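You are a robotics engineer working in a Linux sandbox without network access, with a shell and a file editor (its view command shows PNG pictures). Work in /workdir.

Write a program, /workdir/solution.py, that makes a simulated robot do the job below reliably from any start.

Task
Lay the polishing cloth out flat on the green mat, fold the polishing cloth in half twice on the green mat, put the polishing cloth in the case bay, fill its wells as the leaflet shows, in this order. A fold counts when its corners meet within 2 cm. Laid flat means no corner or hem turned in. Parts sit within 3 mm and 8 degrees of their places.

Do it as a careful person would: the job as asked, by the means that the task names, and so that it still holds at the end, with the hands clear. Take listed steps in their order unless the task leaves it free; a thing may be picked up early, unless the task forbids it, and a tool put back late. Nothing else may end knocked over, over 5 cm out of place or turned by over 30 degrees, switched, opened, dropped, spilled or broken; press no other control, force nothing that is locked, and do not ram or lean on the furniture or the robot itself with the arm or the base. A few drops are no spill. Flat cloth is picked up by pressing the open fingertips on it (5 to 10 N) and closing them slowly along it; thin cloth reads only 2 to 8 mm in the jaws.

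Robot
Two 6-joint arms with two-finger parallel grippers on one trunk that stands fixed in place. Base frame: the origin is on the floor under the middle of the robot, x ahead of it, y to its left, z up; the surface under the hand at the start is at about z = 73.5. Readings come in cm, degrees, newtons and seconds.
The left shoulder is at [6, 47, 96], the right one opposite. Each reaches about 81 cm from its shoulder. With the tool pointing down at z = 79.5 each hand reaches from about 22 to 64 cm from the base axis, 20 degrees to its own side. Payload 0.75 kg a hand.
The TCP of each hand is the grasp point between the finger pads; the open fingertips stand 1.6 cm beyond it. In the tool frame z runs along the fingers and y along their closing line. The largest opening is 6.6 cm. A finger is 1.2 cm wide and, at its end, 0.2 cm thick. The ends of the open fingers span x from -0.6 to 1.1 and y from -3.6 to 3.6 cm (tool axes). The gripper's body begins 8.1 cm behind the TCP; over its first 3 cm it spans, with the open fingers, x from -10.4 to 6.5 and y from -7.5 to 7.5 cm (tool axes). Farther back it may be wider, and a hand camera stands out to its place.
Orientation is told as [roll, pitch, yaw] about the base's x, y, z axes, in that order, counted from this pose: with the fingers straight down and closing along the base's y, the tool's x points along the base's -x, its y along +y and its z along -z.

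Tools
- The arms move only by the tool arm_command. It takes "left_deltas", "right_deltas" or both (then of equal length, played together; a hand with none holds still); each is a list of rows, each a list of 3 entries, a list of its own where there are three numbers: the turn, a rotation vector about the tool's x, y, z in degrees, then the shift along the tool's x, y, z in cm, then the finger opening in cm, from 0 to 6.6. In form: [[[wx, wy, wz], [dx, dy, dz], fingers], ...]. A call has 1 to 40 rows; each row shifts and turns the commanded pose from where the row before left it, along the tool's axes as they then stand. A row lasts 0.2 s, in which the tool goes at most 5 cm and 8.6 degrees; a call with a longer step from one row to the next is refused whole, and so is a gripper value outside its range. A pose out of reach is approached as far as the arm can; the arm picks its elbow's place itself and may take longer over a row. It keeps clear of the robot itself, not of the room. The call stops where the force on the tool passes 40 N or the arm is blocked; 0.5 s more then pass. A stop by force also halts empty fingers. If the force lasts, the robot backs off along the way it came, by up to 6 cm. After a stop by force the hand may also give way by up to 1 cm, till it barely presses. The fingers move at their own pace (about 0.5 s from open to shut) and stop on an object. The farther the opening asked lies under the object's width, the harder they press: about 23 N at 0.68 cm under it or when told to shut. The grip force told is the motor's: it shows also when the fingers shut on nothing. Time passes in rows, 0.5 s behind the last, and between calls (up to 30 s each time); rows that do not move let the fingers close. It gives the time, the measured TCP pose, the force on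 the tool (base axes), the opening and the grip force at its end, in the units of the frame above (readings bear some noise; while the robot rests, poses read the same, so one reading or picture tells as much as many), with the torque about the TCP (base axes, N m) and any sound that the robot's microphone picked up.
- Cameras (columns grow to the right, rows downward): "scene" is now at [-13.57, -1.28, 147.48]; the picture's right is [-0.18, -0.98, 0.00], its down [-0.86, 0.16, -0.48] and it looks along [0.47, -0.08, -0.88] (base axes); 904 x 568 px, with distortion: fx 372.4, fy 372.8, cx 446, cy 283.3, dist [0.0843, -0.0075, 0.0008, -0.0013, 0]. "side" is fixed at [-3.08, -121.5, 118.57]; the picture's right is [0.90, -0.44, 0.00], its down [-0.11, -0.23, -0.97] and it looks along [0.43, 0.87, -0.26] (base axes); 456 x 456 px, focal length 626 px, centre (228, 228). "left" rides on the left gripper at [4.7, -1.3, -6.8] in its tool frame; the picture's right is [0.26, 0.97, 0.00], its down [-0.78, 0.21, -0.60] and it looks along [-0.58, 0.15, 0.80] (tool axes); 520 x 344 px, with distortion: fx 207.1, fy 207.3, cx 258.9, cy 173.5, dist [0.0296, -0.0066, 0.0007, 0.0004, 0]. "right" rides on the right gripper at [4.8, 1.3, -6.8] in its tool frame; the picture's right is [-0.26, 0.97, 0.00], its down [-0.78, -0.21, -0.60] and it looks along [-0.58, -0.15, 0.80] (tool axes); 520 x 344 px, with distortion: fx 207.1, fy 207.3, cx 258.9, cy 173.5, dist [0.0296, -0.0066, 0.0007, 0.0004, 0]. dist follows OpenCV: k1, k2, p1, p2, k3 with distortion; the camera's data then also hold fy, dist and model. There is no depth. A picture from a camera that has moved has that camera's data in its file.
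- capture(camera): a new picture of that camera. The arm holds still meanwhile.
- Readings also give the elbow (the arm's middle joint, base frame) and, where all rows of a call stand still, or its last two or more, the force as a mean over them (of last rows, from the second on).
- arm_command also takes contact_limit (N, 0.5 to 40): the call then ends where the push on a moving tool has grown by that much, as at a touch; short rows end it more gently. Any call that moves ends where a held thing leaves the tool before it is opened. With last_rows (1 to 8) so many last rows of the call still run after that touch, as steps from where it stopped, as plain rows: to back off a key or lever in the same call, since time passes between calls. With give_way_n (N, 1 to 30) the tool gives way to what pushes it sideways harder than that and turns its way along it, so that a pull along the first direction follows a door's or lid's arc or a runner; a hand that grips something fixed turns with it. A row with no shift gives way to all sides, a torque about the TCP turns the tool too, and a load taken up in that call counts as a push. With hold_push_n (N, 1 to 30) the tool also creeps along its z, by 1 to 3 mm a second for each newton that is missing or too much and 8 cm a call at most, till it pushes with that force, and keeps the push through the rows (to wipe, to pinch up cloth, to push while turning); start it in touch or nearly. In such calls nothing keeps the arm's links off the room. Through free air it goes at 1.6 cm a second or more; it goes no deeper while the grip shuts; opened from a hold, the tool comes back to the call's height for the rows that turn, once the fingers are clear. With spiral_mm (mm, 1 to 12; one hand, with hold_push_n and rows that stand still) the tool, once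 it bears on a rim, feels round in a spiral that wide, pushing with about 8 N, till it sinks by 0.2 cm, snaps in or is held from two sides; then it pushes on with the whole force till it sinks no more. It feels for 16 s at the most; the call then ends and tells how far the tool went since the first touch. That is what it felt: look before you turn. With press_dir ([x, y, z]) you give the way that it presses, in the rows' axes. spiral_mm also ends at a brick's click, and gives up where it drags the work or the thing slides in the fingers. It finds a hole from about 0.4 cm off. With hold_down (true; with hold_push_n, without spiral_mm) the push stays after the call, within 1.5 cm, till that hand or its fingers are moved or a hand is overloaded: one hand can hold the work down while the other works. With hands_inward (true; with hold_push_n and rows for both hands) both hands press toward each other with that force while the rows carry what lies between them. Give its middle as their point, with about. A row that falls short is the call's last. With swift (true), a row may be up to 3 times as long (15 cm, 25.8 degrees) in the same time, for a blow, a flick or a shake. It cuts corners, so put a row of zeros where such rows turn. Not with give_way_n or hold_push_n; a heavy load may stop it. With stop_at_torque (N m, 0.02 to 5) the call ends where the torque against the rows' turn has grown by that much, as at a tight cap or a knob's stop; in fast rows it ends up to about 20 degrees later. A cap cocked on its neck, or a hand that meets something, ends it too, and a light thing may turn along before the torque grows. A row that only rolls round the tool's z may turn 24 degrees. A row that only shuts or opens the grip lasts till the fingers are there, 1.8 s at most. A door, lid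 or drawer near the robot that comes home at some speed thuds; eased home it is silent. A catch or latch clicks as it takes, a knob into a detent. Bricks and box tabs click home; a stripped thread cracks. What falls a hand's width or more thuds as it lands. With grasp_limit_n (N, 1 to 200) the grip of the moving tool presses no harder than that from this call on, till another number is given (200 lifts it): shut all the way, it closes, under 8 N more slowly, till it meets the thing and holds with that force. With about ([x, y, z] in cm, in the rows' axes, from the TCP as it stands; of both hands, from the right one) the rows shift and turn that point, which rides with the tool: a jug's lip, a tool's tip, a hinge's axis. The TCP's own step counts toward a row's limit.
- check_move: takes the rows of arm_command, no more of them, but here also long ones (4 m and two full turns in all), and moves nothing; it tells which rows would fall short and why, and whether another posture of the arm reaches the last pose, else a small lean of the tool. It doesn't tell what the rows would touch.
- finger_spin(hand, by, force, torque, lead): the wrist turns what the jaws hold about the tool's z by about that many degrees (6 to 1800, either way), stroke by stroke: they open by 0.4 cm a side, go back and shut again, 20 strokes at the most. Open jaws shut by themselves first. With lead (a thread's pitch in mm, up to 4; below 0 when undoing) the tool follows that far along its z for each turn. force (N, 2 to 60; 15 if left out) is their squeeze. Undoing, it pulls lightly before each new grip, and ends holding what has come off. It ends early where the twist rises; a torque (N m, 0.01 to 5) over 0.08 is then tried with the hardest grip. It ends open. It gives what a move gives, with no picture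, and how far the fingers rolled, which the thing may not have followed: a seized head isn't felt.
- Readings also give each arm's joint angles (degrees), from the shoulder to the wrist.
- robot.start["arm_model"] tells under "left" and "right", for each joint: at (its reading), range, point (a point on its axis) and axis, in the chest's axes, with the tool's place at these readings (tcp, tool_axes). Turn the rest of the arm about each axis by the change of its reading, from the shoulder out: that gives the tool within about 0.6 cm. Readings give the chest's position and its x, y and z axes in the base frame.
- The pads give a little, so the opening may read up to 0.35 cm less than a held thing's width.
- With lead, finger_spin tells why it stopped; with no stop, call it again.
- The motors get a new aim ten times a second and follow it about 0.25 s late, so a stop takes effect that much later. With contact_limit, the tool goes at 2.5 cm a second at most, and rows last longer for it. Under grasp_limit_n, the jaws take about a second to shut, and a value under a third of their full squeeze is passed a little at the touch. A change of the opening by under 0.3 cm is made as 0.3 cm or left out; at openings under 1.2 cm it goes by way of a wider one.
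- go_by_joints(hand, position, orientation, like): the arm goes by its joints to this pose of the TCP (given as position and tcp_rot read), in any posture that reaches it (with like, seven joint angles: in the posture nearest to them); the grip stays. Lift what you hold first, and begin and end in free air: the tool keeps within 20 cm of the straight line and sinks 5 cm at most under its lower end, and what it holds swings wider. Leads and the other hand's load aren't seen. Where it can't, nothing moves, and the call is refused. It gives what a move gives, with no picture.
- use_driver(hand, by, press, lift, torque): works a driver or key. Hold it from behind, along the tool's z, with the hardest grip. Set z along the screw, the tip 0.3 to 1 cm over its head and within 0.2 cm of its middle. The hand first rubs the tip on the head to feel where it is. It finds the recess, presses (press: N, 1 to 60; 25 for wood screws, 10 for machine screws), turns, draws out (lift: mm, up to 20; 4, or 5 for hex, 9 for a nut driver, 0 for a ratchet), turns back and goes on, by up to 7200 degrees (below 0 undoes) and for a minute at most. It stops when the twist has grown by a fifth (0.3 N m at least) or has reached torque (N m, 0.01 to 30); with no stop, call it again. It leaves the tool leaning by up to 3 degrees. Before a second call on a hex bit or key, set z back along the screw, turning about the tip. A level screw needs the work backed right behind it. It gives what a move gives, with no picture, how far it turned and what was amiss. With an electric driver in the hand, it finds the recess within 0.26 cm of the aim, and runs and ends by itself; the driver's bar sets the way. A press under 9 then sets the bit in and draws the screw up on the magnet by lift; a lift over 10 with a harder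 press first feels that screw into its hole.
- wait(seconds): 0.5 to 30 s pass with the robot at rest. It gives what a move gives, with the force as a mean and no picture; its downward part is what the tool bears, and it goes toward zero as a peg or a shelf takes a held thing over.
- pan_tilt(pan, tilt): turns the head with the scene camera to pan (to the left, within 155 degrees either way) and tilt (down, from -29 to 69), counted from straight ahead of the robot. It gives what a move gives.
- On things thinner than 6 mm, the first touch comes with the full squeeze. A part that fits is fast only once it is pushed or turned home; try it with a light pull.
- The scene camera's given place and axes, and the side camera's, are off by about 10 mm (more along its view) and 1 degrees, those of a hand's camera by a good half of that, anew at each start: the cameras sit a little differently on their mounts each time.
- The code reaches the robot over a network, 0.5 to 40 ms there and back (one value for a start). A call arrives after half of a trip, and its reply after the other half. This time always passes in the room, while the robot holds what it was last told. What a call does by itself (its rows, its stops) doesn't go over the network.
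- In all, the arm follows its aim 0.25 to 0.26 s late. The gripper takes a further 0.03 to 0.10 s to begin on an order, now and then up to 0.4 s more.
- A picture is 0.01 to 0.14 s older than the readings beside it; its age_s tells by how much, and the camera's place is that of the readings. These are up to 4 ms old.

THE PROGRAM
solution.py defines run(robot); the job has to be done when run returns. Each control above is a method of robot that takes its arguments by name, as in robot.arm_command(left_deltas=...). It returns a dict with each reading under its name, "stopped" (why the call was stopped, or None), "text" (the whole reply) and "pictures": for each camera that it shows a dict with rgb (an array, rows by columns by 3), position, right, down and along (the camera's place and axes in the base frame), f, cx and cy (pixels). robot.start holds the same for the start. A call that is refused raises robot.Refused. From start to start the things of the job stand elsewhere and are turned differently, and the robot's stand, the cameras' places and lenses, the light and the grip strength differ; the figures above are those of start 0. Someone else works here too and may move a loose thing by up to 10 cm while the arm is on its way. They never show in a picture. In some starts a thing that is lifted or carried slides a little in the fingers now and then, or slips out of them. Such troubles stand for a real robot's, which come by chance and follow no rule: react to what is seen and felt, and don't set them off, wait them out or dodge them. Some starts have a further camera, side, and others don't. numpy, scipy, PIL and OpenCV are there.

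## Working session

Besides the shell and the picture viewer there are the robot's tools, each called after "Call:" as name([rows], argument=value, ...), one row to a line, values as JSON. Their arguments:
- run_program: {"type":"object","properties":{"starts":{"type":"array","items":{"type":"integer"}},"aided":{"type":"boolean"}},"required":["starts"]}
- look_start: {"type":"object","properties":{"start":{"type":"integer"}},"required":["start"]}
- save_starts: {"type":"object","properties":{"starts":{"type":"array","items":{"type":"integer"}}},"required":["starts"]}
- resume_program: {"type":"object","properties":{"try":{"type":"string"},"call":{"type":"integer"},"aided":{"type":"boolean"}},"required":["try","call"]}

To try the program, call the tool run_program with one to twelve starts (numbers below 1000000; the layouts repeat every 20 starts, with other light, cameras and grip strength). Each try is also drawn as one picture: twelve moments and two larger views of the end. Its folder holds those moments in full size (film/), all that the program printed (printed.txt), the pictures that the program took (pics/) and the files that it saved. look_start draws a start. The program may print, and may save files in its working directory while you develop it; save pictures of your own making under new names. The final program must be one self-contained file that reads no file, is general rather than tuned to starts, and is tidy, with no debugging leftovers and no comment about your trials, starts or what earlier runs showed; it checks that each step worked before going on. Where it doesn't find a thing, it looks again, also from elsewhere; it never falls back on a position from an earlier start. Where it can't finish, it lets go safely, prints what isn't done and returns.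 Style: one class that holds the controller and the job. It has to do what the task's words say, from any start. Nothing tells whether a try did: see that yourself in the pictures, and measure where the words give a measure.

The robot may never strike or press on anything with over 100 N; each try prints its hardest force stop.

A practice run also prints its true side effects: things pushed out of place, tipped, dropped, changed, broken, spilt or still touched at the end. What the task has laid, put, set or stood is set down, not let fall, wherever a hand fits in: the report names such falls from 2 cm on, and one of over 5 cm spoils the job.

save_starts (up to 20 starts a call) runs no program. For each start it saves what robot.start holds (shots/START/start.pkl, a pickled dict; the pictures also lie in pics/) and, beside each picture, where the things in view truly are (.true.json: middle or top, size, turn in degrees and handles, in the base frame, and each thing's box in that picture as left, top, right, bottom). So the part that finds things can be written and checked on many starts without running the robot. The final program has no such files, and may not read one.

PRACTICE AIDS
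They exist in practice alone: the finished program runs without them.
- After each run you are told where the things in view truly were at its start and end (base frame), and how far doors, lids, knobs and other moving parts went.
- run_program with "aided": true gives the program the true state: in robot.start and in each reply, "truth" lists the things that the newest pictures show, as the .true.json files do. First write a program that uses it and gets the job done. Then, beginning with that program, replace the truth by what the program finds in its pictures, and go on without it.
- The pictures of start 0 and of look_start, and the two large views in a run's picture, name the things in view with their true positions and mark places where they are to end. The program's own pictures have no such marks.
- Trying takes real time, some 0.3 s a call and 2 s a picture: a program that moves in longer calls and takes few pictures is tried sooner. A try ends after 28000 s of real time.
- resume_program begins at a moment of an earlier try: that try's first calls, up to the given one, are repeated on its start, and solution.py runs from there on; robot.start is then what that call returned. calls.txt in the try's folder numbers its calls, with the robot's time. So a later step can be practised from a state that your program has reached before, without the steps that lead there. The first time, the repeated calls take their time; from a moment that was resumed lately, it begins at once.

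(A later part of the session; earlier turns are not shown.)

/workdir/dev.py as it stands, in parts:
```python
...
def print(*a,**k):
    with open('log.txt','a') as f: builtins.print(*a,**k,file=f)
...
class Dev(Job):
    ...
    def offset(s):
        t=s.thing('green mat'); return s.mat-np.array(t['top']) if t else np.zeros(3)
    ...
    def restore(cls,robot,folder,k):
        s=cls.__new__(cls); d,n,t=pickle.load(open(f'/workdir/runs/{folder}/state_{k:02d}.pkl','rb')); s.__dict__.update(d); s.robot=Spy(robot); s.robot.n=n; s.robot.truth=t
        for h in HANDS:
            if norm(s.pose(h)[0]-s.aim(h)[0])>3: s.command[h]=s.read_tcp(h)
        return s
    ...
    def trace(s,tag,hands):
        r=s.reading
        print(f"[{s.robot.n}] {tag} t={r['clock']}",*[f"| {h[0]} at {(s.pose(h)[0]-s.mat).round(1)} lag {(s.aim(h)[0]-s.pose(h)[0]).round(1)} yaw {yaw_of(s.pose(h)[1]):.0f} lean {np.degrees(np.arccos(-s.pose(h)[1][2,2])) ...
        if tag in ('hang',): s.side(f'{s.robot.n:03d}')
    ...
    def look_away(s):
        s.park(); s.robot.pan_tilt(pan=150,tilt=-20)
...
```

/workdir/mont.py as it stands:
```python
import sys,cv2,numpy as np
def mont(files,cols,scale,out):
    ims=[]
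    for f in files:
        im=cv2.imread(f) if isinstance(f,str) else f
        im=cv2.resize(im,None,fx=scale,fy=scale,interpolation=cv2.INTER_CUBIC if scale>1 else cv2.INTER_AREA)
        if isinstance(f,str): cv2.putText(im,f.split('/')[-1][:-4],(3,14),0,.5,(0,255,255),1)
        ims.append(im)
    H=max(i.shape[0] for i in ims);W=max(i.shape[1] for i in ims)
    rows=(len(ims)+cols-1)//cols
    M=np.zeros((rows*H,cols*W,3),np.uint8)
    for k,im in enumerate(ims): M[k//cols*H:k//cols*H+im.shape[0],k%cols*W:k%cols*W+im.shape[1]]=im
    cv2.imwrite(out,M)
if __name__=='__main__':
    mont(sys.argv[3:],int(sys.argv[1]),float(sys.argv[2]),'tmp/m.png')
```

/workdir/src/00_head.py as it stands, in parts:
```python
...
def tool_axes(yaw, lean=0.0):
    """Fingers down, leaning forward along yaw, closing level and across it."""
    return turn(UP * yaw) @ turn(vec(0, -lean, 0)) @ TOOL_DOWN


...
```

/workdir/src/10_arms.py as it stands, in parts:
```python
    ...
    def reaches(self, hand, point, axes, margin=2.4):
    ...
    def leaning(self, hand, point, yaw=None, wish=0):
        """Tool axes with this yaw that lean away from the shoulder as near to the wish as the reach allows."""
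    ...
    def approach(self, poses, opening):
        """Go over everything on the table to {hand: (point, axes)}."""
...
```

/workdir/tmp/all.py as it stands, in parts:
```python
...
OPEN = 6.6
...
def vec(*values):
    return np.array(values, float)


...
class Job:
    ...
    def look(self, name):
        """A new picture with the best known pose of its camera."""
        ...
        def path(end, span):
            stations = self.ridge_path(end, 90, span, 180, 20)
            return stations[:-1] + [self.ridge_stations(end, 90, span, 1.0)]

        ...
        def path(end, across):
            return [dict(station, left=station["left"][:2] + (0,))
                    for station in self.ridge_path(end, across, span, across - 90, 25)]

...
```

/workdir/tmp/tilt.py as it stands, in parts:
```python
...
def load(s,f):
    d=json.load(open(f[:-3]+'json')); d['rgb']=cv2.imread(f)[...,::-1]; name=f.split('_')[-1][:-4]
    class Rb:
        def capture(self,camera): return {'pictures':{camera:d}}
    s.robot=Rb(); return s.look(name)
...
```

```bash
cd /workdir; cat src/50_fold.py dev.py solution.py; cat lg.py tm.py vv.sh
```

```text
    # --------------------------------------------------------------- folding

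    def level_spot(self, hand, point, yaw, least=0, skew=0):
        """A pose on the mat with level fingertips, or None.

        It leans along its yaw as the reach needs, and turns up to skew away from the shoulder where that helps.
        """
        options = []
        for change in np.arange(0, skew + 1, 10):
            turned = yaw + change * np.sign(wrap(self.bearing(hand, point) - yaw))
            for lean in range(least, 43, 2):
                spot = at_height(point, MAT_Z + 0.1 + 0.49 * np.sin(np.radians(lean))), tool_axes(turned, lean)
                if self.reaches(hand, spot[0] - UP * 1.2, spot[1]):
                    if self.clearance(*spot, 4.8) > 0.6:
                        options.append((lean + change, spot))
                    break
        return min(options, key=lambda option: option[0])[1] if options else None

    def look_placed(self, hand):
        """A hand's picture, with the arm's error learnt anew from the mat's edges in it."""
        camera = self.look(hand)
        change, seen = self.fit_camera(camera, self.mat_edges(), (12, 5, 2), vec(0.5, 0.5, 0.4, 1.5, 1.5, 1.5))
        if np.sort(seen.reshape(4, -1).sum(1))[1] >= 5:
            for _ in range(2):
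                self.note_arm_error(hand, camera["read"], self.pose_behind(self.moved(camera, change)))
        return self.mounted(camera, self.true_pose(hand, *camera["read"]))

    def edge_middle(self, camera, middle, inward, slack_ahead=0.5):
        """The middle of a full-length edge of the cloth, as this camera shows it near middle; or None.

        What the edge lacks of its length lies in waves; slack_ahead is their share beyond the middle.
        """
        outline = self.cloth_outline(camera)
        if outline is None:
            return None
        along = np.cross(UP, inward)
        along *= np.sign(along[0])
        u, v = ((outline[0][outline[1]] - middle) @ axis for axis in (along, inward))
        near = v[(abs(u) < 3) & (abs(v) < 3)]
        if len(near) < 8:
            return None
        v = v - np.median(near)
        ends = [u[(abs(u - end * CLOTH / 2) < 3) & (v > 1.2) & (v < 4.5)] for end in (1, -1)]
        if min(len(end) for end in ends) < 6:
            return None
        far, close = (np.median(end) for end in ends)
        self.trace("edge %.2f" % (far - close), [])
        slack = max(0, CLOTH + 0.2 - (far - close))
        return middle + along * ((far + close) / 2 + slack * (slack_ahead - 0.5)) + inward * np.median(near)

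    def ridge_stations(self, centre, across, span, height, least=0):
        """Both hands facing each other on a ridge that runs from right to left with the heading across."""
        return {h: self.held_station(h, at_height(centre + toward(across) * SIDE[h] * span / 2, MAT_Z + height),
                                     across + 90 + 90 * SIDE[h], least) for h in HANDS}

    def edge_near(self, camera, point, inward):
        """The point moved along inward onto the cloth's edge, as this camera shows it; or None."""
        outline = self.cloth_outline(camera, point)
        if outline is None:
            return None
        u, v = ((outline[0][outline[1]] - point) @ axis for axis in (np.cross(UP, inward), inward))
        near = v[(abs(u) < 3) & (abs(v) < 2.5)]
        return point + inward * np.median(near) if len(near) >= 8 else None

    def ridge_path(self, end, across, span, way, least):
        """The stations that hang a doubled cloth up by its ridge, swing it out and lay it, the ridge at end."""
        return [self.ridge_stations(end - toward(way) * back, across, span, height, least)
                for back, height in ((13, 17), (19, 15.5), (11, 8.3), (5, 3.5), (0, 1.2))]

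    def strip_spots(self, hem, fold):
        """Where the hands take the once folded cloth: the left one at the hems, the right one near the fold."""
        across = unit(hem - fold)
        left = self.level_spot("left", hem, heading(across), 10)
        if left is None:
            return None
        least = min(40, 2 * round(lean_of(left[1]) / 2) + 14)
        right = self.level_spot("right", fold + across * 2.1, heading(across), least, 30)
        return right and {"left": left, "right": right}

    def fold_once(self, sight):
        """Lift the flat cloth by the middles of its side hems and lay it down doubled; True if it was laid."""
        middles = {h: (self.box_corner(sight, 45 * SIDE[h])["tip"] + self.box_corner(sight, 135 * SIDE[h])["tip"]) / 2
                   for h in HANDS}
        across = unit(middles["left"] - middles["right"])
        inward = {h: -across * SIDE[h] for h in HANDS}
        self.approach({h: (p + UP * 14, self.leaning(h, p + UP * 14, heading(inward[h]))) for h, p in middles.items()}, OPEN)
        spots = {}
        for h in HANDS:
            middle = self.edge_middle(self.look_placed(h), middles[h], inward[h], 0.1)
            self.trace("middle %s %s" % (middles[h] - self.mat, middle is not None and middle - self.mat), [])
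            spots[h] = None if middle is None else self.level_spot(h, middle + inward[h] * 1.1, heading(inward[h]), 0, 30)
            if spots[h] is None:
                return False
            self.grip_turn[h] = 0
        self.approach({h: (point + UP * 4, axes) for h, (point, axes) in spots.items()}, 4.8)
        if not self.pinch(spots):
            return False
        span, centre = self.hand_gap(), (spots["left"][0] + spots["right"][0]) / 2

        def path(end, span):
            stations = self.ridge_path(end, 90, span, 180, 20)
            return stations[:-1] + [self.ridge_stations(end, 90, span, 1.0)]

        def cost(end):
            spots = self.strip_spots(end + vec(14.6, 0, 0), end - vec(0.6, 0, 0))
            if spots is None:
                return 200
            effort = lean_of(spots["left"][1]) + lean_of(spots["right"][1]) / 2 + abs(yaw_of(spots["right"][1]))
            return effort + abs(end[1] - self.mat[1]) + 40 * max(0, 1 - self.room_along(path(end, span + 0.5)))

        end = min((vec(max(self.mat[0] - 16.8, 32), self.mat[1] + y, MAT_Z) for y in np.arange(-3, 3.1)), key=cost)
        self.trace("strip at %s cost %.0f" % (end - self.mat, cost(end)), [])
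        if not self.carry([self.ridge_stations(centre, heading(across), span, z) for z in (8, 17)] + path(end, span)[:1], 1.7):
            return False
        span = self.draw_taut(lambda span: path(end, span)[0], span, span + 6)
        if not (all(self.holds_cloth(h) for h in HANDS) and self.carry(path(end, span)[1:], 3.5)):
            return False
        self.trace("laid", HANDS)
        self.let_go(*HANDS)
        return True

    def slide_back(self, hand, spot, shift):
        """Press the open fingertips on the top layer and slide it by shift."""
        point, axes = spot
        self.touch_down({hand: spot})
        start, way = self.pose(hand)[0], unit(shift)
        for _ in range(12):
            gone = at_height(self.pose(hand)[0] - start, 0)
            rest = norm(shift) - gone @ way
            if rest < 0.15:
                break
            drift = gone - way * (gone @ way)
            self.move(hand, self.aim(hand)[0] + way * np.clip(rest, 0.3, 0.8) - drift * 1.5, step=0.4)
        end = self.pose(hand)[0]
        self.trace("slid %s" % (end - start), [])
        self.play(self.route([{hand: (at_height(end, self.aim(hand)[0][2]), axes, None)},
                              {hand: (end + UP * 3.5, axes, None)}], 0.8))

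    def take_strip(self, sight):
        """Pinch the once folded cloth across its middle; True if both hands hold it."""
        hem, fold = ((self.box_corner(sight, way)["tip"] + self.box_corner(sight, -way)["tip"]) / 2 for way in (45, 135))
        across = unit(hem - fold)
        spots = self.strip_spots(hem, fold)
        if spots is None:
            return False

        def hover(left, right):
            return {h: (place, spots[h][1], 4.6) for h, place in (("left", left), ("right", right))}

        self.approach({h: place[:2] for h, place in hover(hem + UP * 12 - across * 3, fold + UP * 12 - across * 7).items()}, OPEN)
        hem = self.edge_near(self.look_placed("left"), hem, across)
        fold = self.edge_near(self.look_placed("right"), fold, across)
        if hem is None or fold is None:
            return False
        self.play(self.route([hover(hem + UP * 4.5 - across * 1.6, fold + UP * 10 - across * 7)], 3))
        self.slide_back("left", (spots["left"][0] + across * ((hem - spots["left"][0]) @ across - 1.6), spots["left"][1]),
                        -across * self.SLIDE)
        self.play(self.route([hover(hem + UP * 4, fold + UP * 4), {"left": (None, None, None)}], 3))
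        hem, fold = self.edge_near(self.look("left"), hem, across), self.edge_near(self.look("right"), fold, across)
        spots = None if hem is None or fold is None else self.strip_spots(hem - across * self.INSET, fold)
        if spots is None:
            return False
        self.grip_turn = {"left": 180, "right": 0}
        return self.pinch(spots)

    SLIDE, INSET = 1.4, 0.0

    def fold_again(self, sight):
        """Lift the once folded cloth across its middle and lay it down with the new fold toward the case."""
        if not self.take_strip(sight):
            return False
        span = self.hand_gap() - 0.2

        def path(end, across):
            return [dict(station, left=station["left"][:2] + (0,))
                    for station in self.ridge_path(end, across, span, across - 90, 25)]

        def cost(place):
            end, across = place
            square = np.array([end + toward(across) * side + toward(across + 90) * back
                               for side in (-8.7, 6.7) for back in (-0.5, 15.2)])
            if np.abs((square - self.mat) @ self.mat_axes)[:, :2].max() > MAT / 2 - 0.2:
                return np.inf
            spot = self.level_spot("right", end - toward(across), across, 0, 10)
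            room = -99 if spot is None else self.room_along(path(end, across))
            lean = 50 if room < -9 else lean_of(self.leaning("left", *path(end, across)[-1]["left"]))
            return lean / 3 + across / 10 - (end - self.mat) @ vec(0.6, 0.2, 0) + 40 * max(0, 1 - room)

        places = [(self.on_mat(x, y), across) for x in (-3.5, -2, -0.5) for y in range(-13, 3) for across in (30, 45)
                  if abs(self.mat[1] + y - 3) < 6]
        end, across = min(places, key=cost)
        self.trace("square at %s %d cost %.0f" % (end - self.mat, across, cost((end, across))), [])
        lifted = self.play(self.route([{h: (self.aim(h)[0] + UP * 14, self.aim(h)[1], None) for h in HANDS}], 1.5))
        if not (lifted and self.carry(path(end, across)[:1], 1.5) and self.carry(path(end, across)[1:], 3)):
            return False
        self.trace("laid", HANDS)
        self.let_go(*HANDS, opening=2)
        self.fold_heading = across - 90
        return True

    def stow_cloth(self, sight, bay):
        """Pinch the folded cloth's last fold and draw it over the case's rim into the bay."""
        hand = "right"
        ends = [self.box_corner(sight, self.fold_heading + way)["tip"] for way in (45, -45)]
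        middle, yaw = (ends[0] + ends[1]) / 2, heading(ends[0] - ends[1])
        inward = toward(yaw + 90)
        spot = self.level_spot(hand, middle + inward * 0.7, yaw, 0, 10)
        if spot is None:
            return False
        self.approach({hand: (middle + UP * 7, spot[1])}, OPEN)
        for bite in (2.0, 2.4, 2.8):
            middle = self.edge_near(self.look_placed(hand), middle, inward)
            spot = None if middle is None else self.level_spot(hand, middle + inward * (bite - 0.6) / 2, yaw, 0, 10)
            if spot is None:
                return False
            self.approach({hand: (spot[0] + UP * 4.5, spot[1])}, bite + 0.6)
            if self.pinch({hand: spot}):
                break
            self.approach({hand: (middle + UP * 7, spot[1])}, OPEN)
        else:
            return False
        self.grip_turn[hand] = yaw_of(spot[1]) - heading(inward)
        tail, stations = middle + inward * 11, []
        for x, y, z in ((4.5, 14, 4.5), (3.5, 7, 4.5), (1.5, 0, 4.5), (0.6, -4, 3), (0.4, -6, 1.8)):
            point = at_height(bay + vec(x, y, 0), MAT_Z + z)
            while self.leaning(hand, point - UP, None) is None or lean_of(self.leaning(hand, point - UP, None)) > 40:
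                point = point - toward(self.bearing(hand, point)) * 0.5
            tail = point + unit(at_height(tail - point, 0)) * 11
            stations.append({hand: self.held_station(hand, point, heading(tail - point))})
        if not self.carry(stations, 1.5):
            return False
        self.trace("laid", [hand])
        self.let_go(hand, opening=3)
        return True
import glob,sys,time,pickle
_src=''.join(open(f).read() for f in sorted(glob.glob('/workdir/src/[0-9]*.py')))
exec(compile(_src,'/workdir/tmp/all.py','exec'))
try: open('/workdir/tmp/all.py','w').write(_src)
except OSError: pass
np.set_printoptions(precision=2,suppress=True,linewidth=200)
def rpy(R): return Rotation.from_matrix(R@TOOL_DOWN).as_euler('xyz',degrees=True)
import builtins
def print(*a,**k):
    with open('log.txt','a') as f: builtins.print(*a,**k,file=f)
class Spy:
    """Robot wrapper that keeps the truth and prints stops."""
    def __init__(s,robot):
        s.r=robot; s.start=robot.start; s.Refused=robot.Refused; s.truth=robot.start.get('truth'); s.n=0; s.clock=0
    def __getattr__(s,name):
        def call(**kw):
            r=getattr(s.r,name)(**kw); s.n+=1; s.clock=r.get('clock',s.clock)
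            if name=='capture' and 'truth' in r: s.truth=r['truth']
            if r.get('stopped'): print(f'  [{s.n}] STOP',r['stopped'][:160])
            if name=='arm_command':
                for l in r['text'].split('\n'):
                    if not l.startswith(('left_','right_','clock','chest','head','left joints allow','right joints allow','truth','stops so far')) and not r.get('stopped') and l.strip(): print(f'  [{s.n}] TEXT',l[:250])
            return r
        return call
class Dev(Job):
    def __init__(s,robot):
        super().__init__(Spy(robot)); s.k=0
    def thing(s,name):
        for t in s.robot.truth or []:
            if t['name']==name: return t
    def show(s,h,tag=''):
        r=s.reading; p,R=s.pose(h); a,B=s.aim(h)
        print(f"[{s.robot.n}] {tag} t={r['clock']} {h} aim {a} {rpy(B).round()} off {p-a} F {r[h+'_ft_force']} op {r[h+'_opening']} gf {r[h+'_grip_force']}")
    def offset(s):
        t=s.thing('green mat'); return s.mat-np.array(t['top']) if t else np.zeros(3)
    def corners(s):
        t=s.thing('polishing cloth'); return t and np.array(t['own_corners'])+s.offset()
    def topview(s,cam,x0=-26,x1=24,y0=-44,y1=46,res=0.125,z=73.8):
        X=np.stack(np.meshgrid(np.arange(x1,x0,-res)+s.mat[0],np.arange(y1,y0,-res)+s.mat[1],[z],indexing='ij'),-1)[:,:,0]
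        im=np.clip(s.sample(cam['rgb'],s.project(cam,X)),0,255).astype(np.uint8)[...,::-1].copy()
        return im,lambda p:(int((s.mat[1]+y1-p[1])/res),int((s.mat[0]+x1-p[0])/res))
    def snap(s,tag,cam=None,marks=()):
        cam=cam or s.look('scene'); im,px=s.topview(cam); c=s.corners(); t=s.thing('polishing cloth')
        if c is not None:
            for i,p in enumerate(c): cv2.circle(im,px(p),2,(255,0,0),-1); cv2.putText(im,str(i),px(p),0,.5,(255,255,255))
            print(f'[{s.robot.n}] SNAP {s.k} {tag} t={s.robot.clock}',(c-s.mat).round(1).tolist(),'top',t['top_z'],'open',t['lies_open'])
        for p,d in marks: cv2.circle(im,px(p),5,(0,255,255) if d<1.2 else (0,0,255),1)
        cv2.putText(im,f'{s.k} {tag}',(3,16),0,.6,(0,255,255),2); cv2.imwrite(f'top_{s.k:02d}.png',im)
        pickle.dump((tag,dict(cam,rgb=np.clip(cam['rgb'],0,255).astype(np.uint8)),s.mat,s.mat_axes,c,t),open(f'snap_{s.k:02d}.pkl','wb')); s.k+=1
        pickle.dump(({k:v for k,v in s.__dict__.items() if k!='robot'},s.robot.n,s.robot.truth),open(f'state_{s.k-1:02d}.pkl','wb'))
        return cam
    @classmethod
    def restore(cls,robot,folder,k):
        s=cls.__new__(cls); d,n,t=pickle.load(open(f'/workdir/runs/{folder}/state_{k:02d}.pkl','rb')); s.__dict__.update(d); s.robot=Spy(robot); s.robot.n=n; s.robot.truth=t
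        for h in HANDS:
            if norm(s.pose(h)[0]-s.aim(h)[0])>3: s.command[h]=s.read_tcp(h)
        return s
    def setup(s):
        s.park(); assert s.calibrate_head()
        for h in HANDS: assert s.calibrate_arm(h); print(h,s.mount[h][0]-s.told_mount[h][0],[e for _,e in s.arm_errors[h]])
        print('mat',s.mat,rotvec(s.mat_axes),'offset',s.offset(),'head',s.head_error,s.gains)
    def side(s,tag):
        try: cv2.imwrite(f'side_{tag}.png',np.asarray(s.robot.capture(camera='side')['pictures']['side']['rgb'])[...,::-1])
        except Exception as e: pass
    def trace(s,tag,hands):
        r=s.reading
        print(f"[{s.robot.n}] {tag} t={r['clock']}",*[f"| {h[0]} at {(s.pose(h)[0]-s.mat).round(1)} lag {(s.aim(h)[0]-s.pose(h)[0]).round(1)} yaw {yaw_of(s.pose(h)[1]):.0f} lean {np.degrees(np.arccos(-s.pose(h)[1][2,2])):.0f} F {r[h+'_ft_force']} op {r[h+'_opening']} gf {r[h+'_grip_force']}" for h in hands])
        if tag in ('hang',): s.side(f'{s.robot.n:03d}')
    def see_cloth(s):
        s.park(); cam=s.look('scene'); look=s.look; park=s.park
        s.look=lambda n:cam; s.park=lambda:None
        try: r=super().see_cloth()
        finally: del s.look, s.park
        s.snap('see',cam,[(k['tip'],s.corner_doubt(k)) for k in r['corners']] if r else ())
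        if r: print('    area %.0f sides %.1f %.1f over %.1f'%(r['area'],*r['sides'],s.overhang(r)),*[f"| {(k['tip']-s.mat)[:2].round(1)} y{k['yaw']:.0f} a{k['angle']:.0f} b{k['blunt']:.1f} r{k['runs'][0]:.0f},{k['runs'][1]:.0f} d{s.corner_doubt(k):.1f}" for k in r['corners'][:4]])
        return r
    def shot(s,h,tag,centre=None,half=55,zoom=3):
        """Upright close-up from a hand's camera, saved as cu_NN.png."""
        cam=s.look(h); c=s.project(cam,s.pose(h)[0] if centre is None else centre)
        im=cv2.getRectSubPix(np.clip(255*(cam['rgb']/255)**0.7,0,255).astype(np.uint8),(2*half,2*half),tuple(np.clip(c,0,519).astype(float)))[::-1,::-1,::-1]
        im=cv2.resize(im,(250,250),interpolation=cv2.INTER_CUBIC); cv2.putText(im,tag,(3,14),0,.45,(0,255,255))
        cv2.imwrite(f'cu_{len(glob.glob("cu_*.png")):02d}.png',im)
    def true_obstacles(s):
        for i,t in enumerate(s.robot.start['truth']):
            if t['name'] in ('lens spray','dust blower','swab tube','dusting brush','grease pot','colour filter'):
                s.obstacles[i]=(at_height(np.array(t['centre'])+s.offset(),TABLE_Z),t['size'][0]/2,t['size'][2])
    def look_away(s):
        s.park(); s.robot.pan_tilt(pan=150,tilt=-20)
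def variant():
    import os
    n=len(glob.glob('/workdir/tmp/var_*')); open(f'/workdir/tmp/var_{n}','w').close(); return n
def near(cs,p): return min(cs,key=lambda k:norm((k['tip']-p)[:2]))
def view(s,name,tag,centre,half=14):
    """Crop of half cm round a point from any camera, saved as a close-up."""
    cam=s.camera_of(s.robot.capture(camera=name)['pictures'][name]) if name=='side' else s.look(name)
    c=s.project(cam,centre); n=int(cam['lens'][0,0]*half/((centre-cam['at'])@cam['axes'][:,2]))
    im=cv2.getRectSubPix(np.clip(255*(cam['rgb']/255)**0.8,0,255).astype(np.uint8),(2*n,2*n),tuple(c.astype(float)))[...,::-1]
    if name in HANDS: im=im[::-1,::-1]
    im=cv2.resize(im,(250,250),interpolation=cv2.INTER_CUBIC); cv2.putText(im,tag,(3,14),0,.45,(0,255,255))
    cv2.imwrite(f'cu_{len(glob.glob("cu_*.png")):02d}.png',im)
def spread(s):
    c=s.corners(); print('SPREAD 3d %.2f 2d %.2f'%(norm(c[:,None]-c[None]).max(),norm((c[:,None]-c[None])[...,:2]).max()))
def truth(s):
    s.robot.capture(camera='scene'); return s.corners()
def save_pic(s,cam,tag):
    pickle.dump((dict(cam,rgb=np.clip(cam['rgb'],0,255).astype(np.uint8)),s.mat,s.mat_axes,s.corners(),s.reading[cam['name']+'_opening'] if cam['name'] in HANDS else 0),open(f'pic_{tag}.pkl','wb'))
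import sys; sys.path.insert(0,'/workdir')
from dev import *
from dev import print
def run(robot):
    s=Dev(robot); s.setup(); s.true_obstacles(); print(len(s.obstacles))
    try:
        r=s.lay_flat()
        if not r: return print('RESULT not flat')
        if not s.fold_once(r): s.put_down(); return print('RESULT fold1 failed')
        r=s.see_cloth(); c=s.corners(); d=min(max(norm(c[0]-c[3]),norm(c[1]-c[2])),max(norm(c[0]-c[1]),norm(c[3]-c[2]))); print('RESULT fold1 %.2f'%d)
        if d>2.5: return
        if not s.fold_again(r): s.put_down(); return print('RESULT fold2 failed')
        r=s.see_cloth(); spread(s); view(s,'scene','sq',r['box'].mean(0),12)
        print(s.stow_cloth(r,s.on_mat(5.5,-31)))
        s.park(); s.snap('end'); spread(s); view(s,'scene','end',s.on_mat(5.5,-31),14)
    finally: s.look_away()
# python3 lg.py run... : compact logs
import sys,re
for r in sys.argv[1:]:
    print('==',r)
    for l in open(f'runs/{r}/log.txt'):
        l=l.rstrip()
        if l.startswith(('left','right','mat ')): continue
        l=re.sub(r' t=[\d.]+','',l); l=re.sub(r' lag \[[^]]*\]','',l); l=re.sub(r' F \[[^]]*\]','',l); l=re.sub(r' r\d+,\d+','',l)
        l=re.sub(r'\[ +','[',l); l=re.sub(r' +',' ',l).replace(', ',',').replace('yaw ','y').replace('lean ','l').replace(' at ',' ')
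        if l.startswith(' area'): l=re.sub(r' y-?\d+ a\d+ b[\d.]+','',l)
        print(l[:190])
# python3 tm.py cols scale run[:k,k..] ... -> top views cropped round the mat
import sys,glob,cv2
from mont import mont
ims=[]
for a in sys.argv[3:]:
    r,*k=a.split(':'); f=sorted(glob.glob(f'runs/{r}/top_*.png'))
    if k: f=[f[int(i)] for i in k[0].split(',') if -len(f)<=int(i)<len(f)]
    for x in f:
        im=cv2.imread(x)[15:385,220:690].copy(); cv2.putText(im,r.split('start')[1]+' '+x[-6:-4],(3,16),0,.6,(0,255,255),2); ims.append(im)
mont(ims,int(sys.argv[1]),float(sys.argv[2]),'tmp/m.png')
# vv.sh n topidx cols : logs and pictures of the last n runs
R=$(ls runs | tail -$1); for r in $R; do echo == $r; cut -c1-${4:-200} runs/$r/log.txt | grep -v '^    area' | tail -n +2; done
python3 tm.py 5 0.64 $(for r in $R; do echo $r:$2; done); python3 cm.py ${3:-6} $R; python3 -c "
import cv2,numpy as np
a=cv2.imread('tmp/c.png');b=cv2.imread('tmp/m.png');w=max(a.shape[1],b.shape[1])
cv2.imwrite('tmp/m.png',np.vstack([np.pad(x,((0,0),(0,w-x.shape[1]),(0,0))) for x in (b,a)]))"
```

View /workdir/start0/pics/000_scene.png

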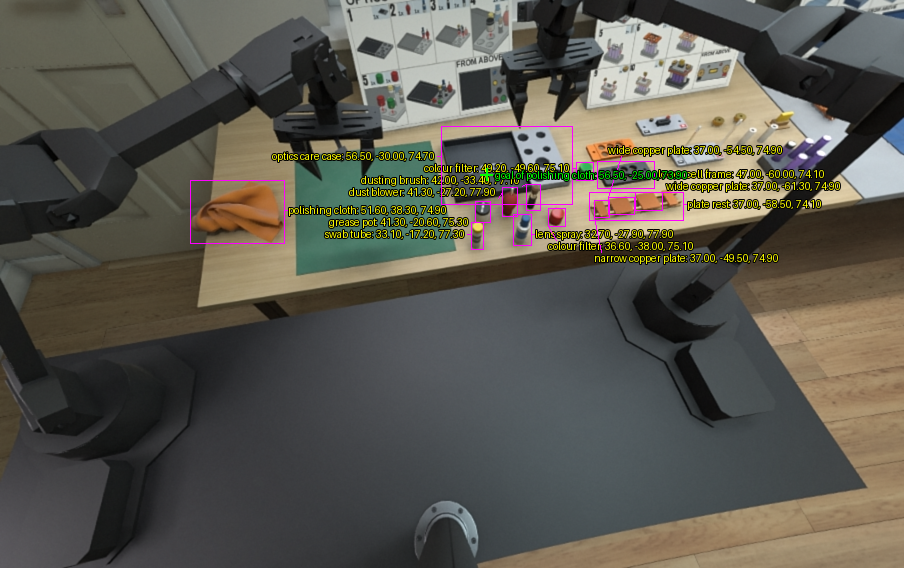

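```bash
cd /workdir; python3 - <<'E'
import json,pickle,numpy as np
t=json.load(open('shots/0/pics/000_scene.true.json')) if 0 else None
import glob
print(glob.glob('shots/0/*'),glob.glob('shots/0/pics/*'))
for f in glob.glob('shots/0/pics/*scene*.true.json'):
    d=json.load(open(f))
    for x in (d if isinstance(d,list) else d.get('things',d)): print(json.dumps(x)[:420])
E
cat runs/067_start0/printed.txt | tail -30; ls runs/067_start0
```

```text
['shots/0/start.pkl', 'shots/0/pics'] ['shots/0/pics/000_scene.png', 'shots/0/pics/000_left.json', 'shots/0/pics/000_left.png', 'shots/0/pics/000_side.true.json', 'shots/0/pics/000_scene.json', 'shots/0/pics/000_scene.true.json', 'shots/0/pics/000_right.true.json', 'shots/0/pics/000_right.png', 'shots/0/pics/000_left.true.json', 'shots/0/pics/000_side.json', 'shots/0/pics/000_right.json', 'shots/0/pics/000_side.png']
{"name": "polishing cloth", "centre": [51.6, 38.3, 74.9], "corners": [[42.5, 30.1, 73.6], [57.3, 29.7, 73.9], [62.6, 35.6, 73.6], [50.4, 48.1, 72.9]], "top_z": 78.7, "own_corners": [[55.9, 45.3, 72.0], [48.5, 39.7, 73.6], [42.5, 30.1, 73.6], [62.6, 35.6, 73.6]], "lies_open": 0.27, "box": [190, 180, 284, 243]}
{"name": "green mat", "top": [51.0, 6.0, 73.7], "size": [37.0, 37.0], "yaw": -90.0}
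{"name": "case bay", "top": [56.5, -25.0, 73.9], "size": [19.2, 19.2], "yaw": -90.0}
{"name": "lens spray", "centre": [32.7, -27.9, 77.9], "size": [2.8, 2.8, 8.8], "yaw": 76.0, "tilt": 0, "foot_top_z": [73.5, 82.3], "box": [513, 214, 531, 245]}
{"name": "dust blower", "centre": [41.3, -27.2, 77.9], "size": [3.8, 3.6, 8.8], "yaw": -83.0, "tilt": 0, "foot_top_z": [73.5, 82.3], "box": [502, 187, 517, 216]}
{"name": "swab tube", "centre": [33.1, -17.2, 77.3], "size": [2.3, 2.3, 7.6], "yaw": -169.0, "tilt": 0, "foot_top_z": [73.5, 81.1], "box": [471, 222, 483, 249]}
{"name": "dusting brush", "centre": [42.0, -33.4, 77.1], "size": [2.0, 1.9, 7.2], "yaw": -109.0, "tilt": 0, "foot_top_z": [73.5, 80.7], "box": [526, 184, 540, 210]}
{"name": "grease pot", "centre": [41.3, -20.6, 75.3], "size": [3.7, 3.7, 3.6], "yaw": 159.0, "tilt": 0, "foot_top_z": [73.5, 77.1], "box": [475, 201, 490, 222]}
{"name": "colour filter", "centre": [36.6, -38.0, 75.1], "size": [3.2, 3.2, 3.2], "yaw": -121.0, "tilt": 0, "foot_top_z": [73.5, 76.7], "box": [548, 208, 565, 226]}
{"name": "colour filter", "centre": [49.2, -49.6, 75.1], "size": [3.2, 3.2, 3.2], "yaw": 172.0, "tilt": 0, "foot_top_z": [73.5, 76.7], "box": [576, 162, 593, 180]}
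{"name": "optics care case", "centre": [56.5, -30.0, 74.7], "size": [30.0, 20.0, 2.4], "yaw": -90.0, "tilt": 0, "foot_top_z": [73.5, 75.9], "box": [441, 126, 572, 204]}
{"name": "narrow copper plate", "centre": [37.0, -49.5, 74.9], "size": [2.1, 4.6, 0.4], "yaw": -90.0, "tilt": 0, "foot_top_z": [74.7, 75.1], "box": [594, 200, 609, 217]}
{"name": "wide copper plate", "centre": [37.0, -54.5, 74.9], "size": [4.5, 4.6, 0.4], "yaw": -90.0, "tilt": 0, "foot_top_z": [74.7, 75.1], "box": [608, 197, 634, 214]}
{"name": "plate rest", "centre": [37.0, -58.5, 74.1], "size": [4.4, 21.6, 1.2], "yaw": 0.0, "tilt": 0, "foot_top_z": [73.5, 74.7], "box": [589, 192, 683, 220]}
{"name": "wide copper plate", "centre": [37.0, -61.3, 74.9], "size": [4.5, 4.6, 0.4], "yaw": -90.0, "tilt": 0, "foot_top_z": [74.7, 75.1], "box": [635, 192, 662, 210]}
{"name": "lower cell frame", "centre": [47.0, -60.0, 74.1], "size": [12.4, 5.6, 1.2], "yaw": -90.0, "tilt": 0, "foot_top_z": [73.5, 74.7], "box": [597, 161, 654, 188]}
calls.txt
cu_00.png
cu_01.png
film
film.png
log.txt
pics
printed.txt
snap_00.pkl
snap_01.pkl
snap_02.pkl
snap_03.pkl
snap_04.pkl
snap_05.pkl
snap_06.pkl
solution.py
state_00.pkl
state_01.pkl
state_02.pkl
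state_03.pkl
state_04.pkl
state_05.pkl
state_06.pkl
top_00.png
top_01.png
top_02.png
top_03.png
top_04.png
top_05.png
top_06.png
```

```bash
cd /workdir; python3 - <<'E'
import pickle,numpy as np,cv2
from mont import mont
ims=[]
for st in (1,7):
    mat,d=pickle.load(open(f'runs/005_start{st}/data.pkl','rb'))
    print(mat,[(i,x[0],x[1]) for i,x in enumerate(d)])
    for i in (7,8,9,10):
        p=d[i][2]; ims.append(np.asarray(p['rgb'])[::-1,::-1,::-1].copy()); print(i,p['position'],p['along'])
mont(ims,2,1.5,'tmp/m.png')
E
```

```text
[51.  16.  73.7] [(0, 'scene', 'scene'), (1, 'cloth', 'left'), (2, 'cloth', 'left'), (3, 'mat', 'left'), (4, 'mat', 'left'), (5, 'fingers', 'left'), (6, 'mat', 'right'), (7, 'parts', 'right'), (8, 'parts', 'right'), (9, 'case', 'right'), (10, 'case', 'right'), (11, 'fingers', 'right')]
7 [ 34.78 -14.2  107.37] [ 0.2603 -0.1578 -0.9526]
8 [ 40.72 -24.29 104.86] [ 0.2584 -0.1506 -0.9542]
9 [ 50.94 -27.49  99.01] [ 0.5662 -0.1442 -0.8116]
10 [ 57.39 -28.44  92.46] [ 0.6185 -0.1302 -0.775 ]
[51.  -4.  73.7] [(0, 'scene', 'scene'), (1, 'cloth', 'left'), (2, 'cloth', 'left'), (3, 'mat', 'left'), (4, 'mat', 'left'), (5, 'fingers', 'left'), (6, 'mat', 'right'), (7, 'parts', 'right'), (8, 'parts', 'right'), (9, 'case', 'right'), (10, 'case', 'right'), (11, 'fingers', 'right')]
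7 [ 35.32 -34.38 107.83] [ 0.2659 -0.1555 -0.9514]
8 [ 40.65 -44.45 105.13] [ 0.2625 -0.1467 -0.9537]
9 [ 53.21 -47.33  99.79] [ 0.3433 -0.1437 -0.9282]
10 [ 58.18 -48.27  92.79] [ 0.5634 -0.1472 -0.813 ]
```

View /workdir/tmp/m.png

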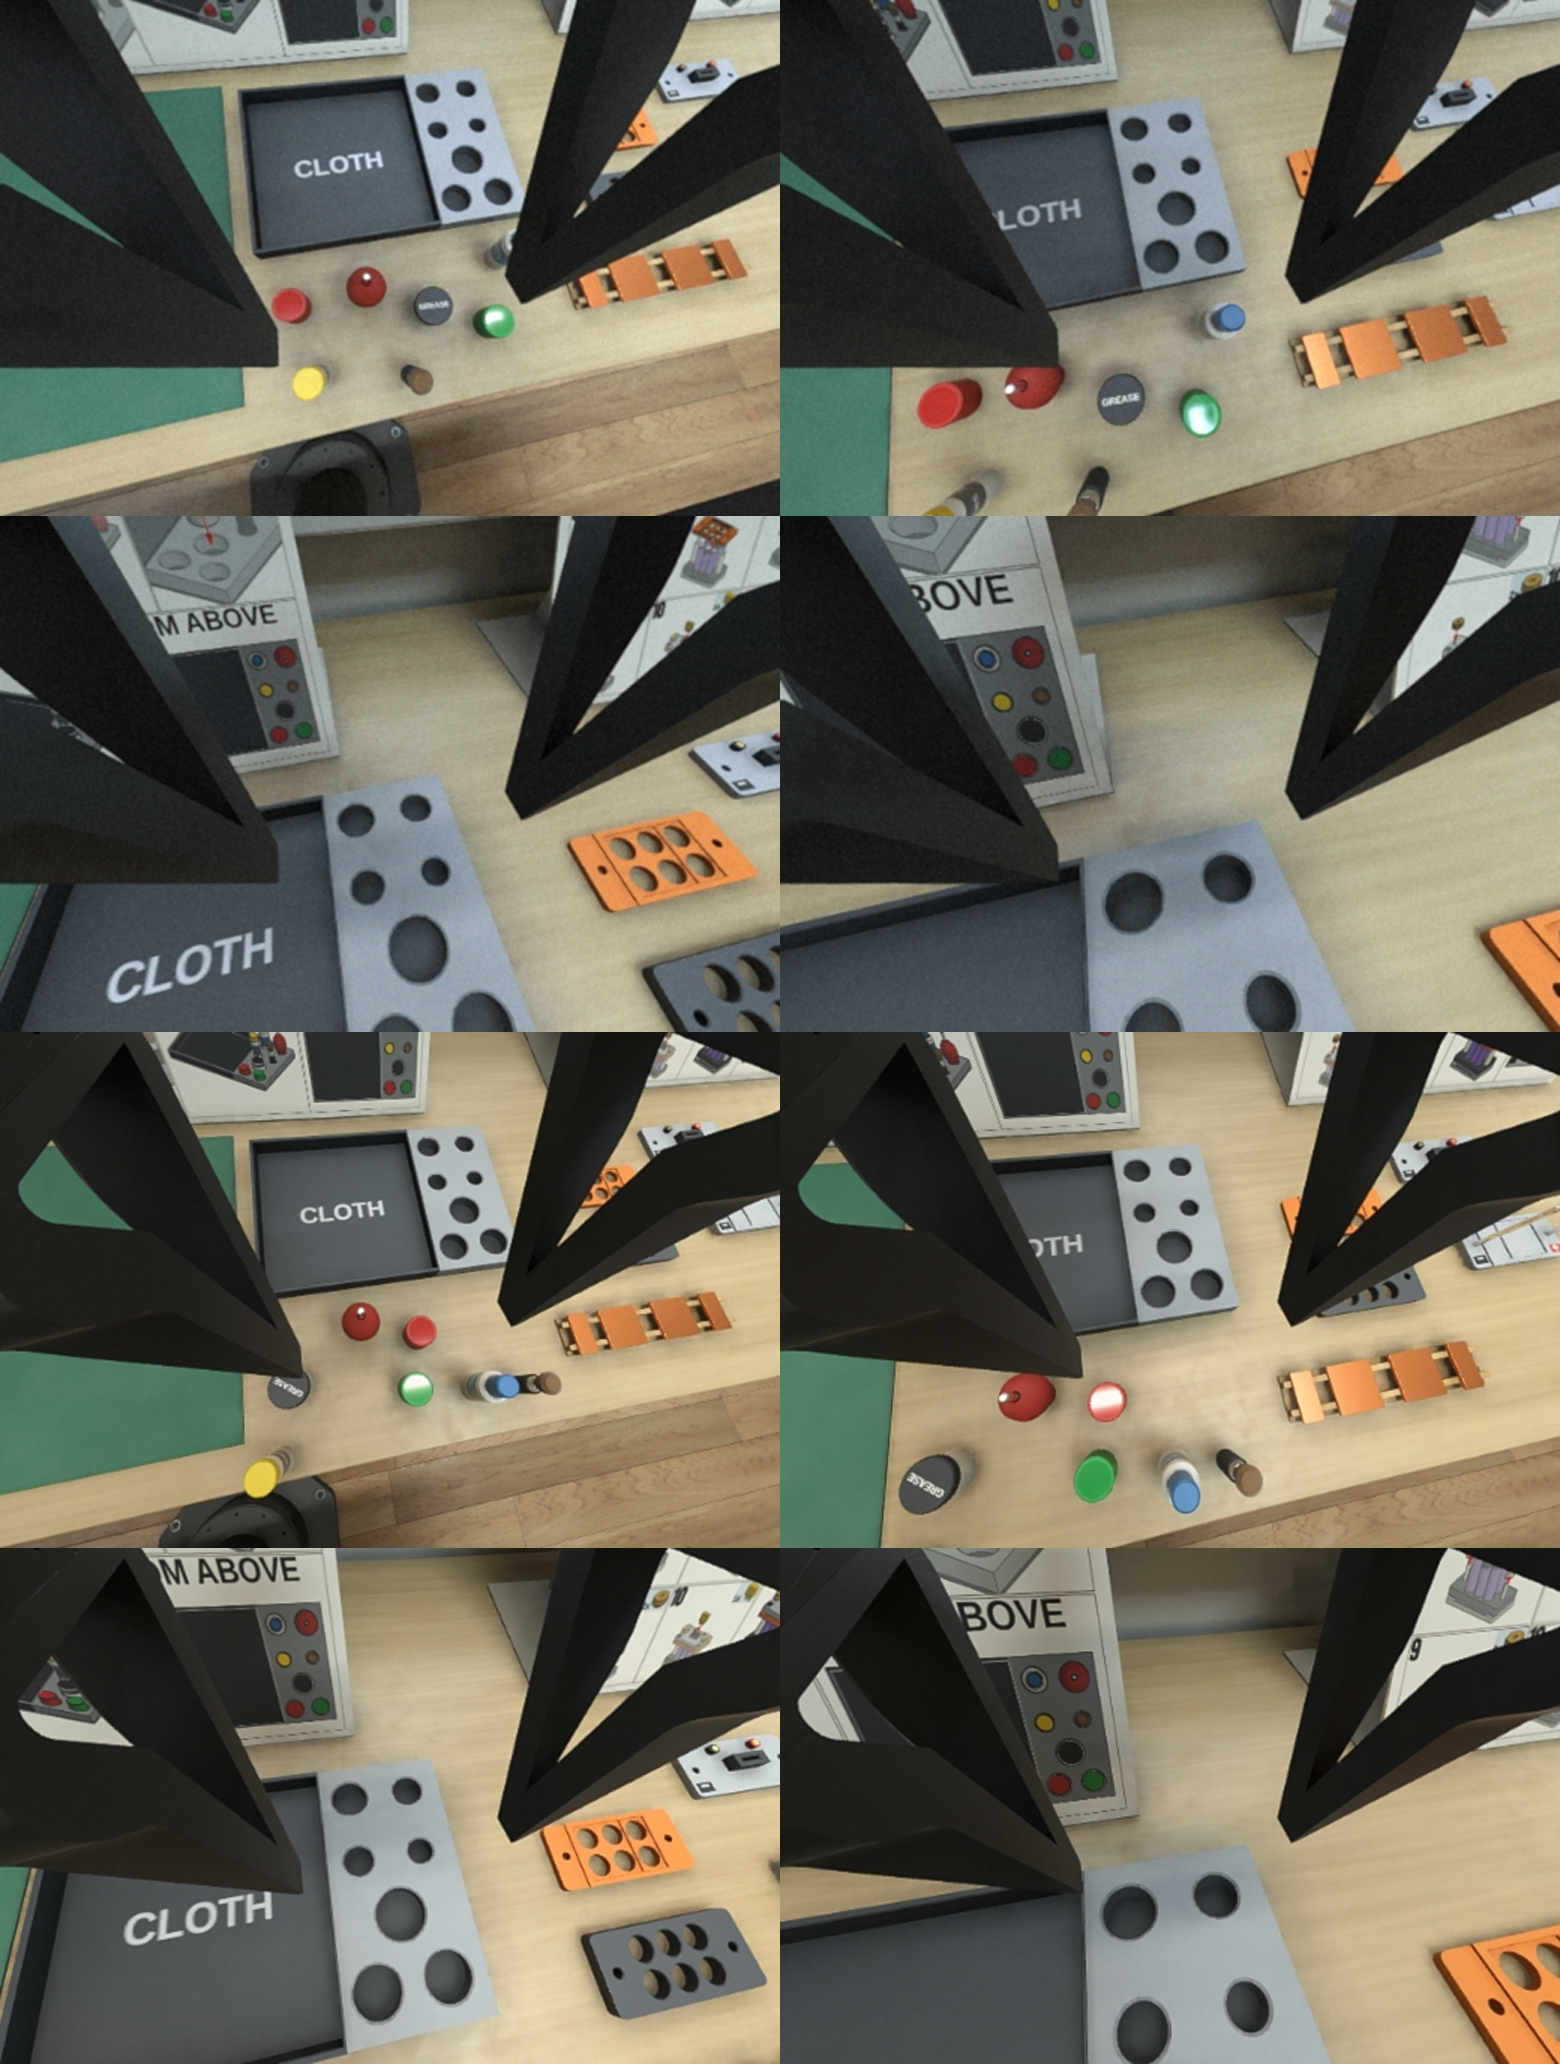

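```bash
cd /workdir; cat > solution.py <<'E'
import sys; sys.path.insert(0,'/workdir')
from dev import *
from dev import print
def run(robot):
    s=Dev.restore(robot,'067_start0',6)
    out=[]
    def pic(h,tag):
        cam=s.look(h); out.append((tag,dict(cam,rgb=np.clip(cam['rgb'],0,255).astype(np.uint8)),s.robot.truth,s.reading[h+'_opening']))
        pickle.dump((s.mat,s.mat_axes,s.offset(),out),open('data.pkl','wb')); s.trace(tag,[h])
    h='right'
    try:
        for tag,p,yaw,lean in (('survey',(36,-28,98),10,0),('survey2',(40,-36,96),10,0),('case',(52,-40,92),5,0),('case2',(56,-40,84),5,0),
                               ('side1',(42,-12,86),-70,25),('side2',(34,-8,85),-70,25),('side3',(29,-27,86),20,25),('side4',(30,-38,84),20,25),('side5',(42,-48,82),0,30),('side6',(37,-20,86),0,25),
                               ('leaf',(62,-22,96),10,55),('leaf2',(62,-10,96),10,55),('leaf3',(62,-22,88),10,55)):
            p=vec(*p); axes=tool_axes(yaw,lean)
            if not s.reaches(h,p,axes): print('no reach',tag); axes=s.leaning(h,p,yaw)
            if axes is None: continue
            s.approach({h:(p,axes)},OPEN); pic(h,tag)
    finally: s.look_away()
E
```

```text
(no output)
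```

Call:
resume_program(try="067_start0", call=181, aided=true)

```text
start 0: the program ran to its end; ended at 285 s after 28 calls; force stops 0; side effects: none; picture: runs/068_start0/film.png
truly, at the start (base frame, cm): polishing cloth middle [51.6, 38.3, 74.9], its own corners [[55.9, 45.3, 72.0], [48.5, 39.7, 73.6], [42.5, 30.1, 73.6], [62.6, 35.6, 73.6]], 27% lying open; green mat top [51.0, 6.0, 73.7], turned -90.0 degrees; case bay top [56.5, -25.0, 73.9], turned -90.0 degrees; lens spray middle [32.7, -27.9, 77.9], turned 76.0 degrees; dust blower middle [41.3, -27.2, 77.9], turned -83.0 degrees; swab tube middle [33.1, -17.2, 77.3], turned -169.0 degrees; dusting brush middle [42.0, -33.4, 77.1], turned -109.0 degrees; grease pot middle [41.3, -20.6, 75.3], turned 159.0 degrees; colour filter middle [36.6, -38.0, 75.1], turned -121.0 degrees; colour filter middle [49.2, -49.6, 75.1], turned 172.0 degrees; optics care case middle [56.5, -30.0, 74.7], turned -90.0 degrees; narrow copper plate middle [37.0, -49.5, 74.9], turned -90.0 degrees; wide copper plate middle [37.0, -54.5, 74.9], turned -90.0 degrees; plate rest middle [37.0, -58.5, 74.1], turned 0.0 degrees; wide copper plate middle [37.0, -61.3, 74.9], turned -90.0 degrees; lower cell frame middle [47.0, -60.0, 74.1], turned -90.0 degrees
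truly, at the end (base frame, cm): polishing cloth middle [55.5, -22.7, 74.3], its own corners [[63.0, -15.6, 74.6], [62.6, -15.7, 74.2], [62.6, -15.9, 74.0], [61.5, -15.5, 74.6]], 25% lying open; green mat top [51.0, 6.0, 73.7], turned -90.0 degrees; case bay top [56.5, -25.0, 73.9], turned -90.0 degrees; lens spray middle [32.7, -27.9, 77.9], turned 76.0 degrees; dust blower middle [41.3, -27.2, 77.9], turned -83.0 degrees; swab tube middle [33.1, -17.2, 77.3], turned -169.0 degrees; dusting brush middle [42.0, -33.4, 77.1], turned -109.0 degrees; grease pot middle [41.3, -20.6, 75.3], turned 159.0 degrees; colour filter middle [36.6, -38.0, 75.1], turned -121.0 degrees; colour filter middle [49.2, -49.6, 75.1], turned 172.0 degrees; narrow copper plate middle [37.0, -49.5, 74.9], turned -90.0 degrees; wide copper plate middle [37.0, -54.5, 74.9], turned -90.0 degrees; plate rest middle [37.0, -58.5, 74.1], turned 0.0 degrees; wide copper plate middle [37.0, -61.3, 74.9], turned -90.0 degrees; narrow copper plate middle [37.0, -66.7, 74.9], turned -90.0 degrees; lower cell frame middle [47.0, -60.0, 74.1], turned -90.0 degrees
```

```bash
cd /workdir; python3 lg.py 068_start0 | cut -c1-110; python3 - <<'E'
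import pickle,numpy as np,cv2
from mont import mont
mat,ma,off,d=pickle.load(open('runs/068_start0/data.pkl','rb'))
ims=[]
for tag,c,t,o in d:
    im=c['rgb'][::-1,::-1,::-1].copy(); cv2.putText(im,tag,(3,14),0,.5,(0,255,255)); ims.append(im)
mont(ims[:12],3,1.1,'tmp/m.png')
E
```

```text
== 068_start0
[183] survey | r [-17.5 -34.8 24.3] y10 l0 op 6.58 gf 0.0
[185] survey2 | r [-13.3 -42.4 22.7] y10 l0 op 6.58 gf 0.0
[187] case | r [-1.7 -46.4 18.2] y5 l0 op 6.58 gf 0.2
[189] case2 | r [2.2 -46.1 10.2] y5 l0 op 6.58 gf 0.0
[191] side1 | r [-11.2 -18.9 12.3] y-71 l26 op 6.58 gf 0.0
[193] side2 | r [-19.1 -14.9 11.3] y-71 l26 op 6.58 gf 0.1
[195] side3 | r [-24. -33.3 12.6] y20 l26 op 6.58 gf 0.0
no reach side4
[197] side4 | r [-22.9 -44. 10.6] y20 l1 op 6.58 gf 0.1
no reach side5
[199] side5 | r [-11. -54.3 8.6] y-0 l1 op 6.58 gf 0.0
[201] side6 | r [-16.4 -26.9 12.3] y-0 l25 op 6.58 gf 0.0
no reach leaf
[203] leaf | r [8.4 -28.6 22.1] y10 l16 op 6.58 gf 0.1
[205] leaf2 | r [8.6 -16.8 22. ] y10 l54 op 6.58 gf 0.0
no reach leaf3
[207] leaf3 | r [8.6 -28.4 14.2] y10 l8 op 6.58 gf 0.1
```

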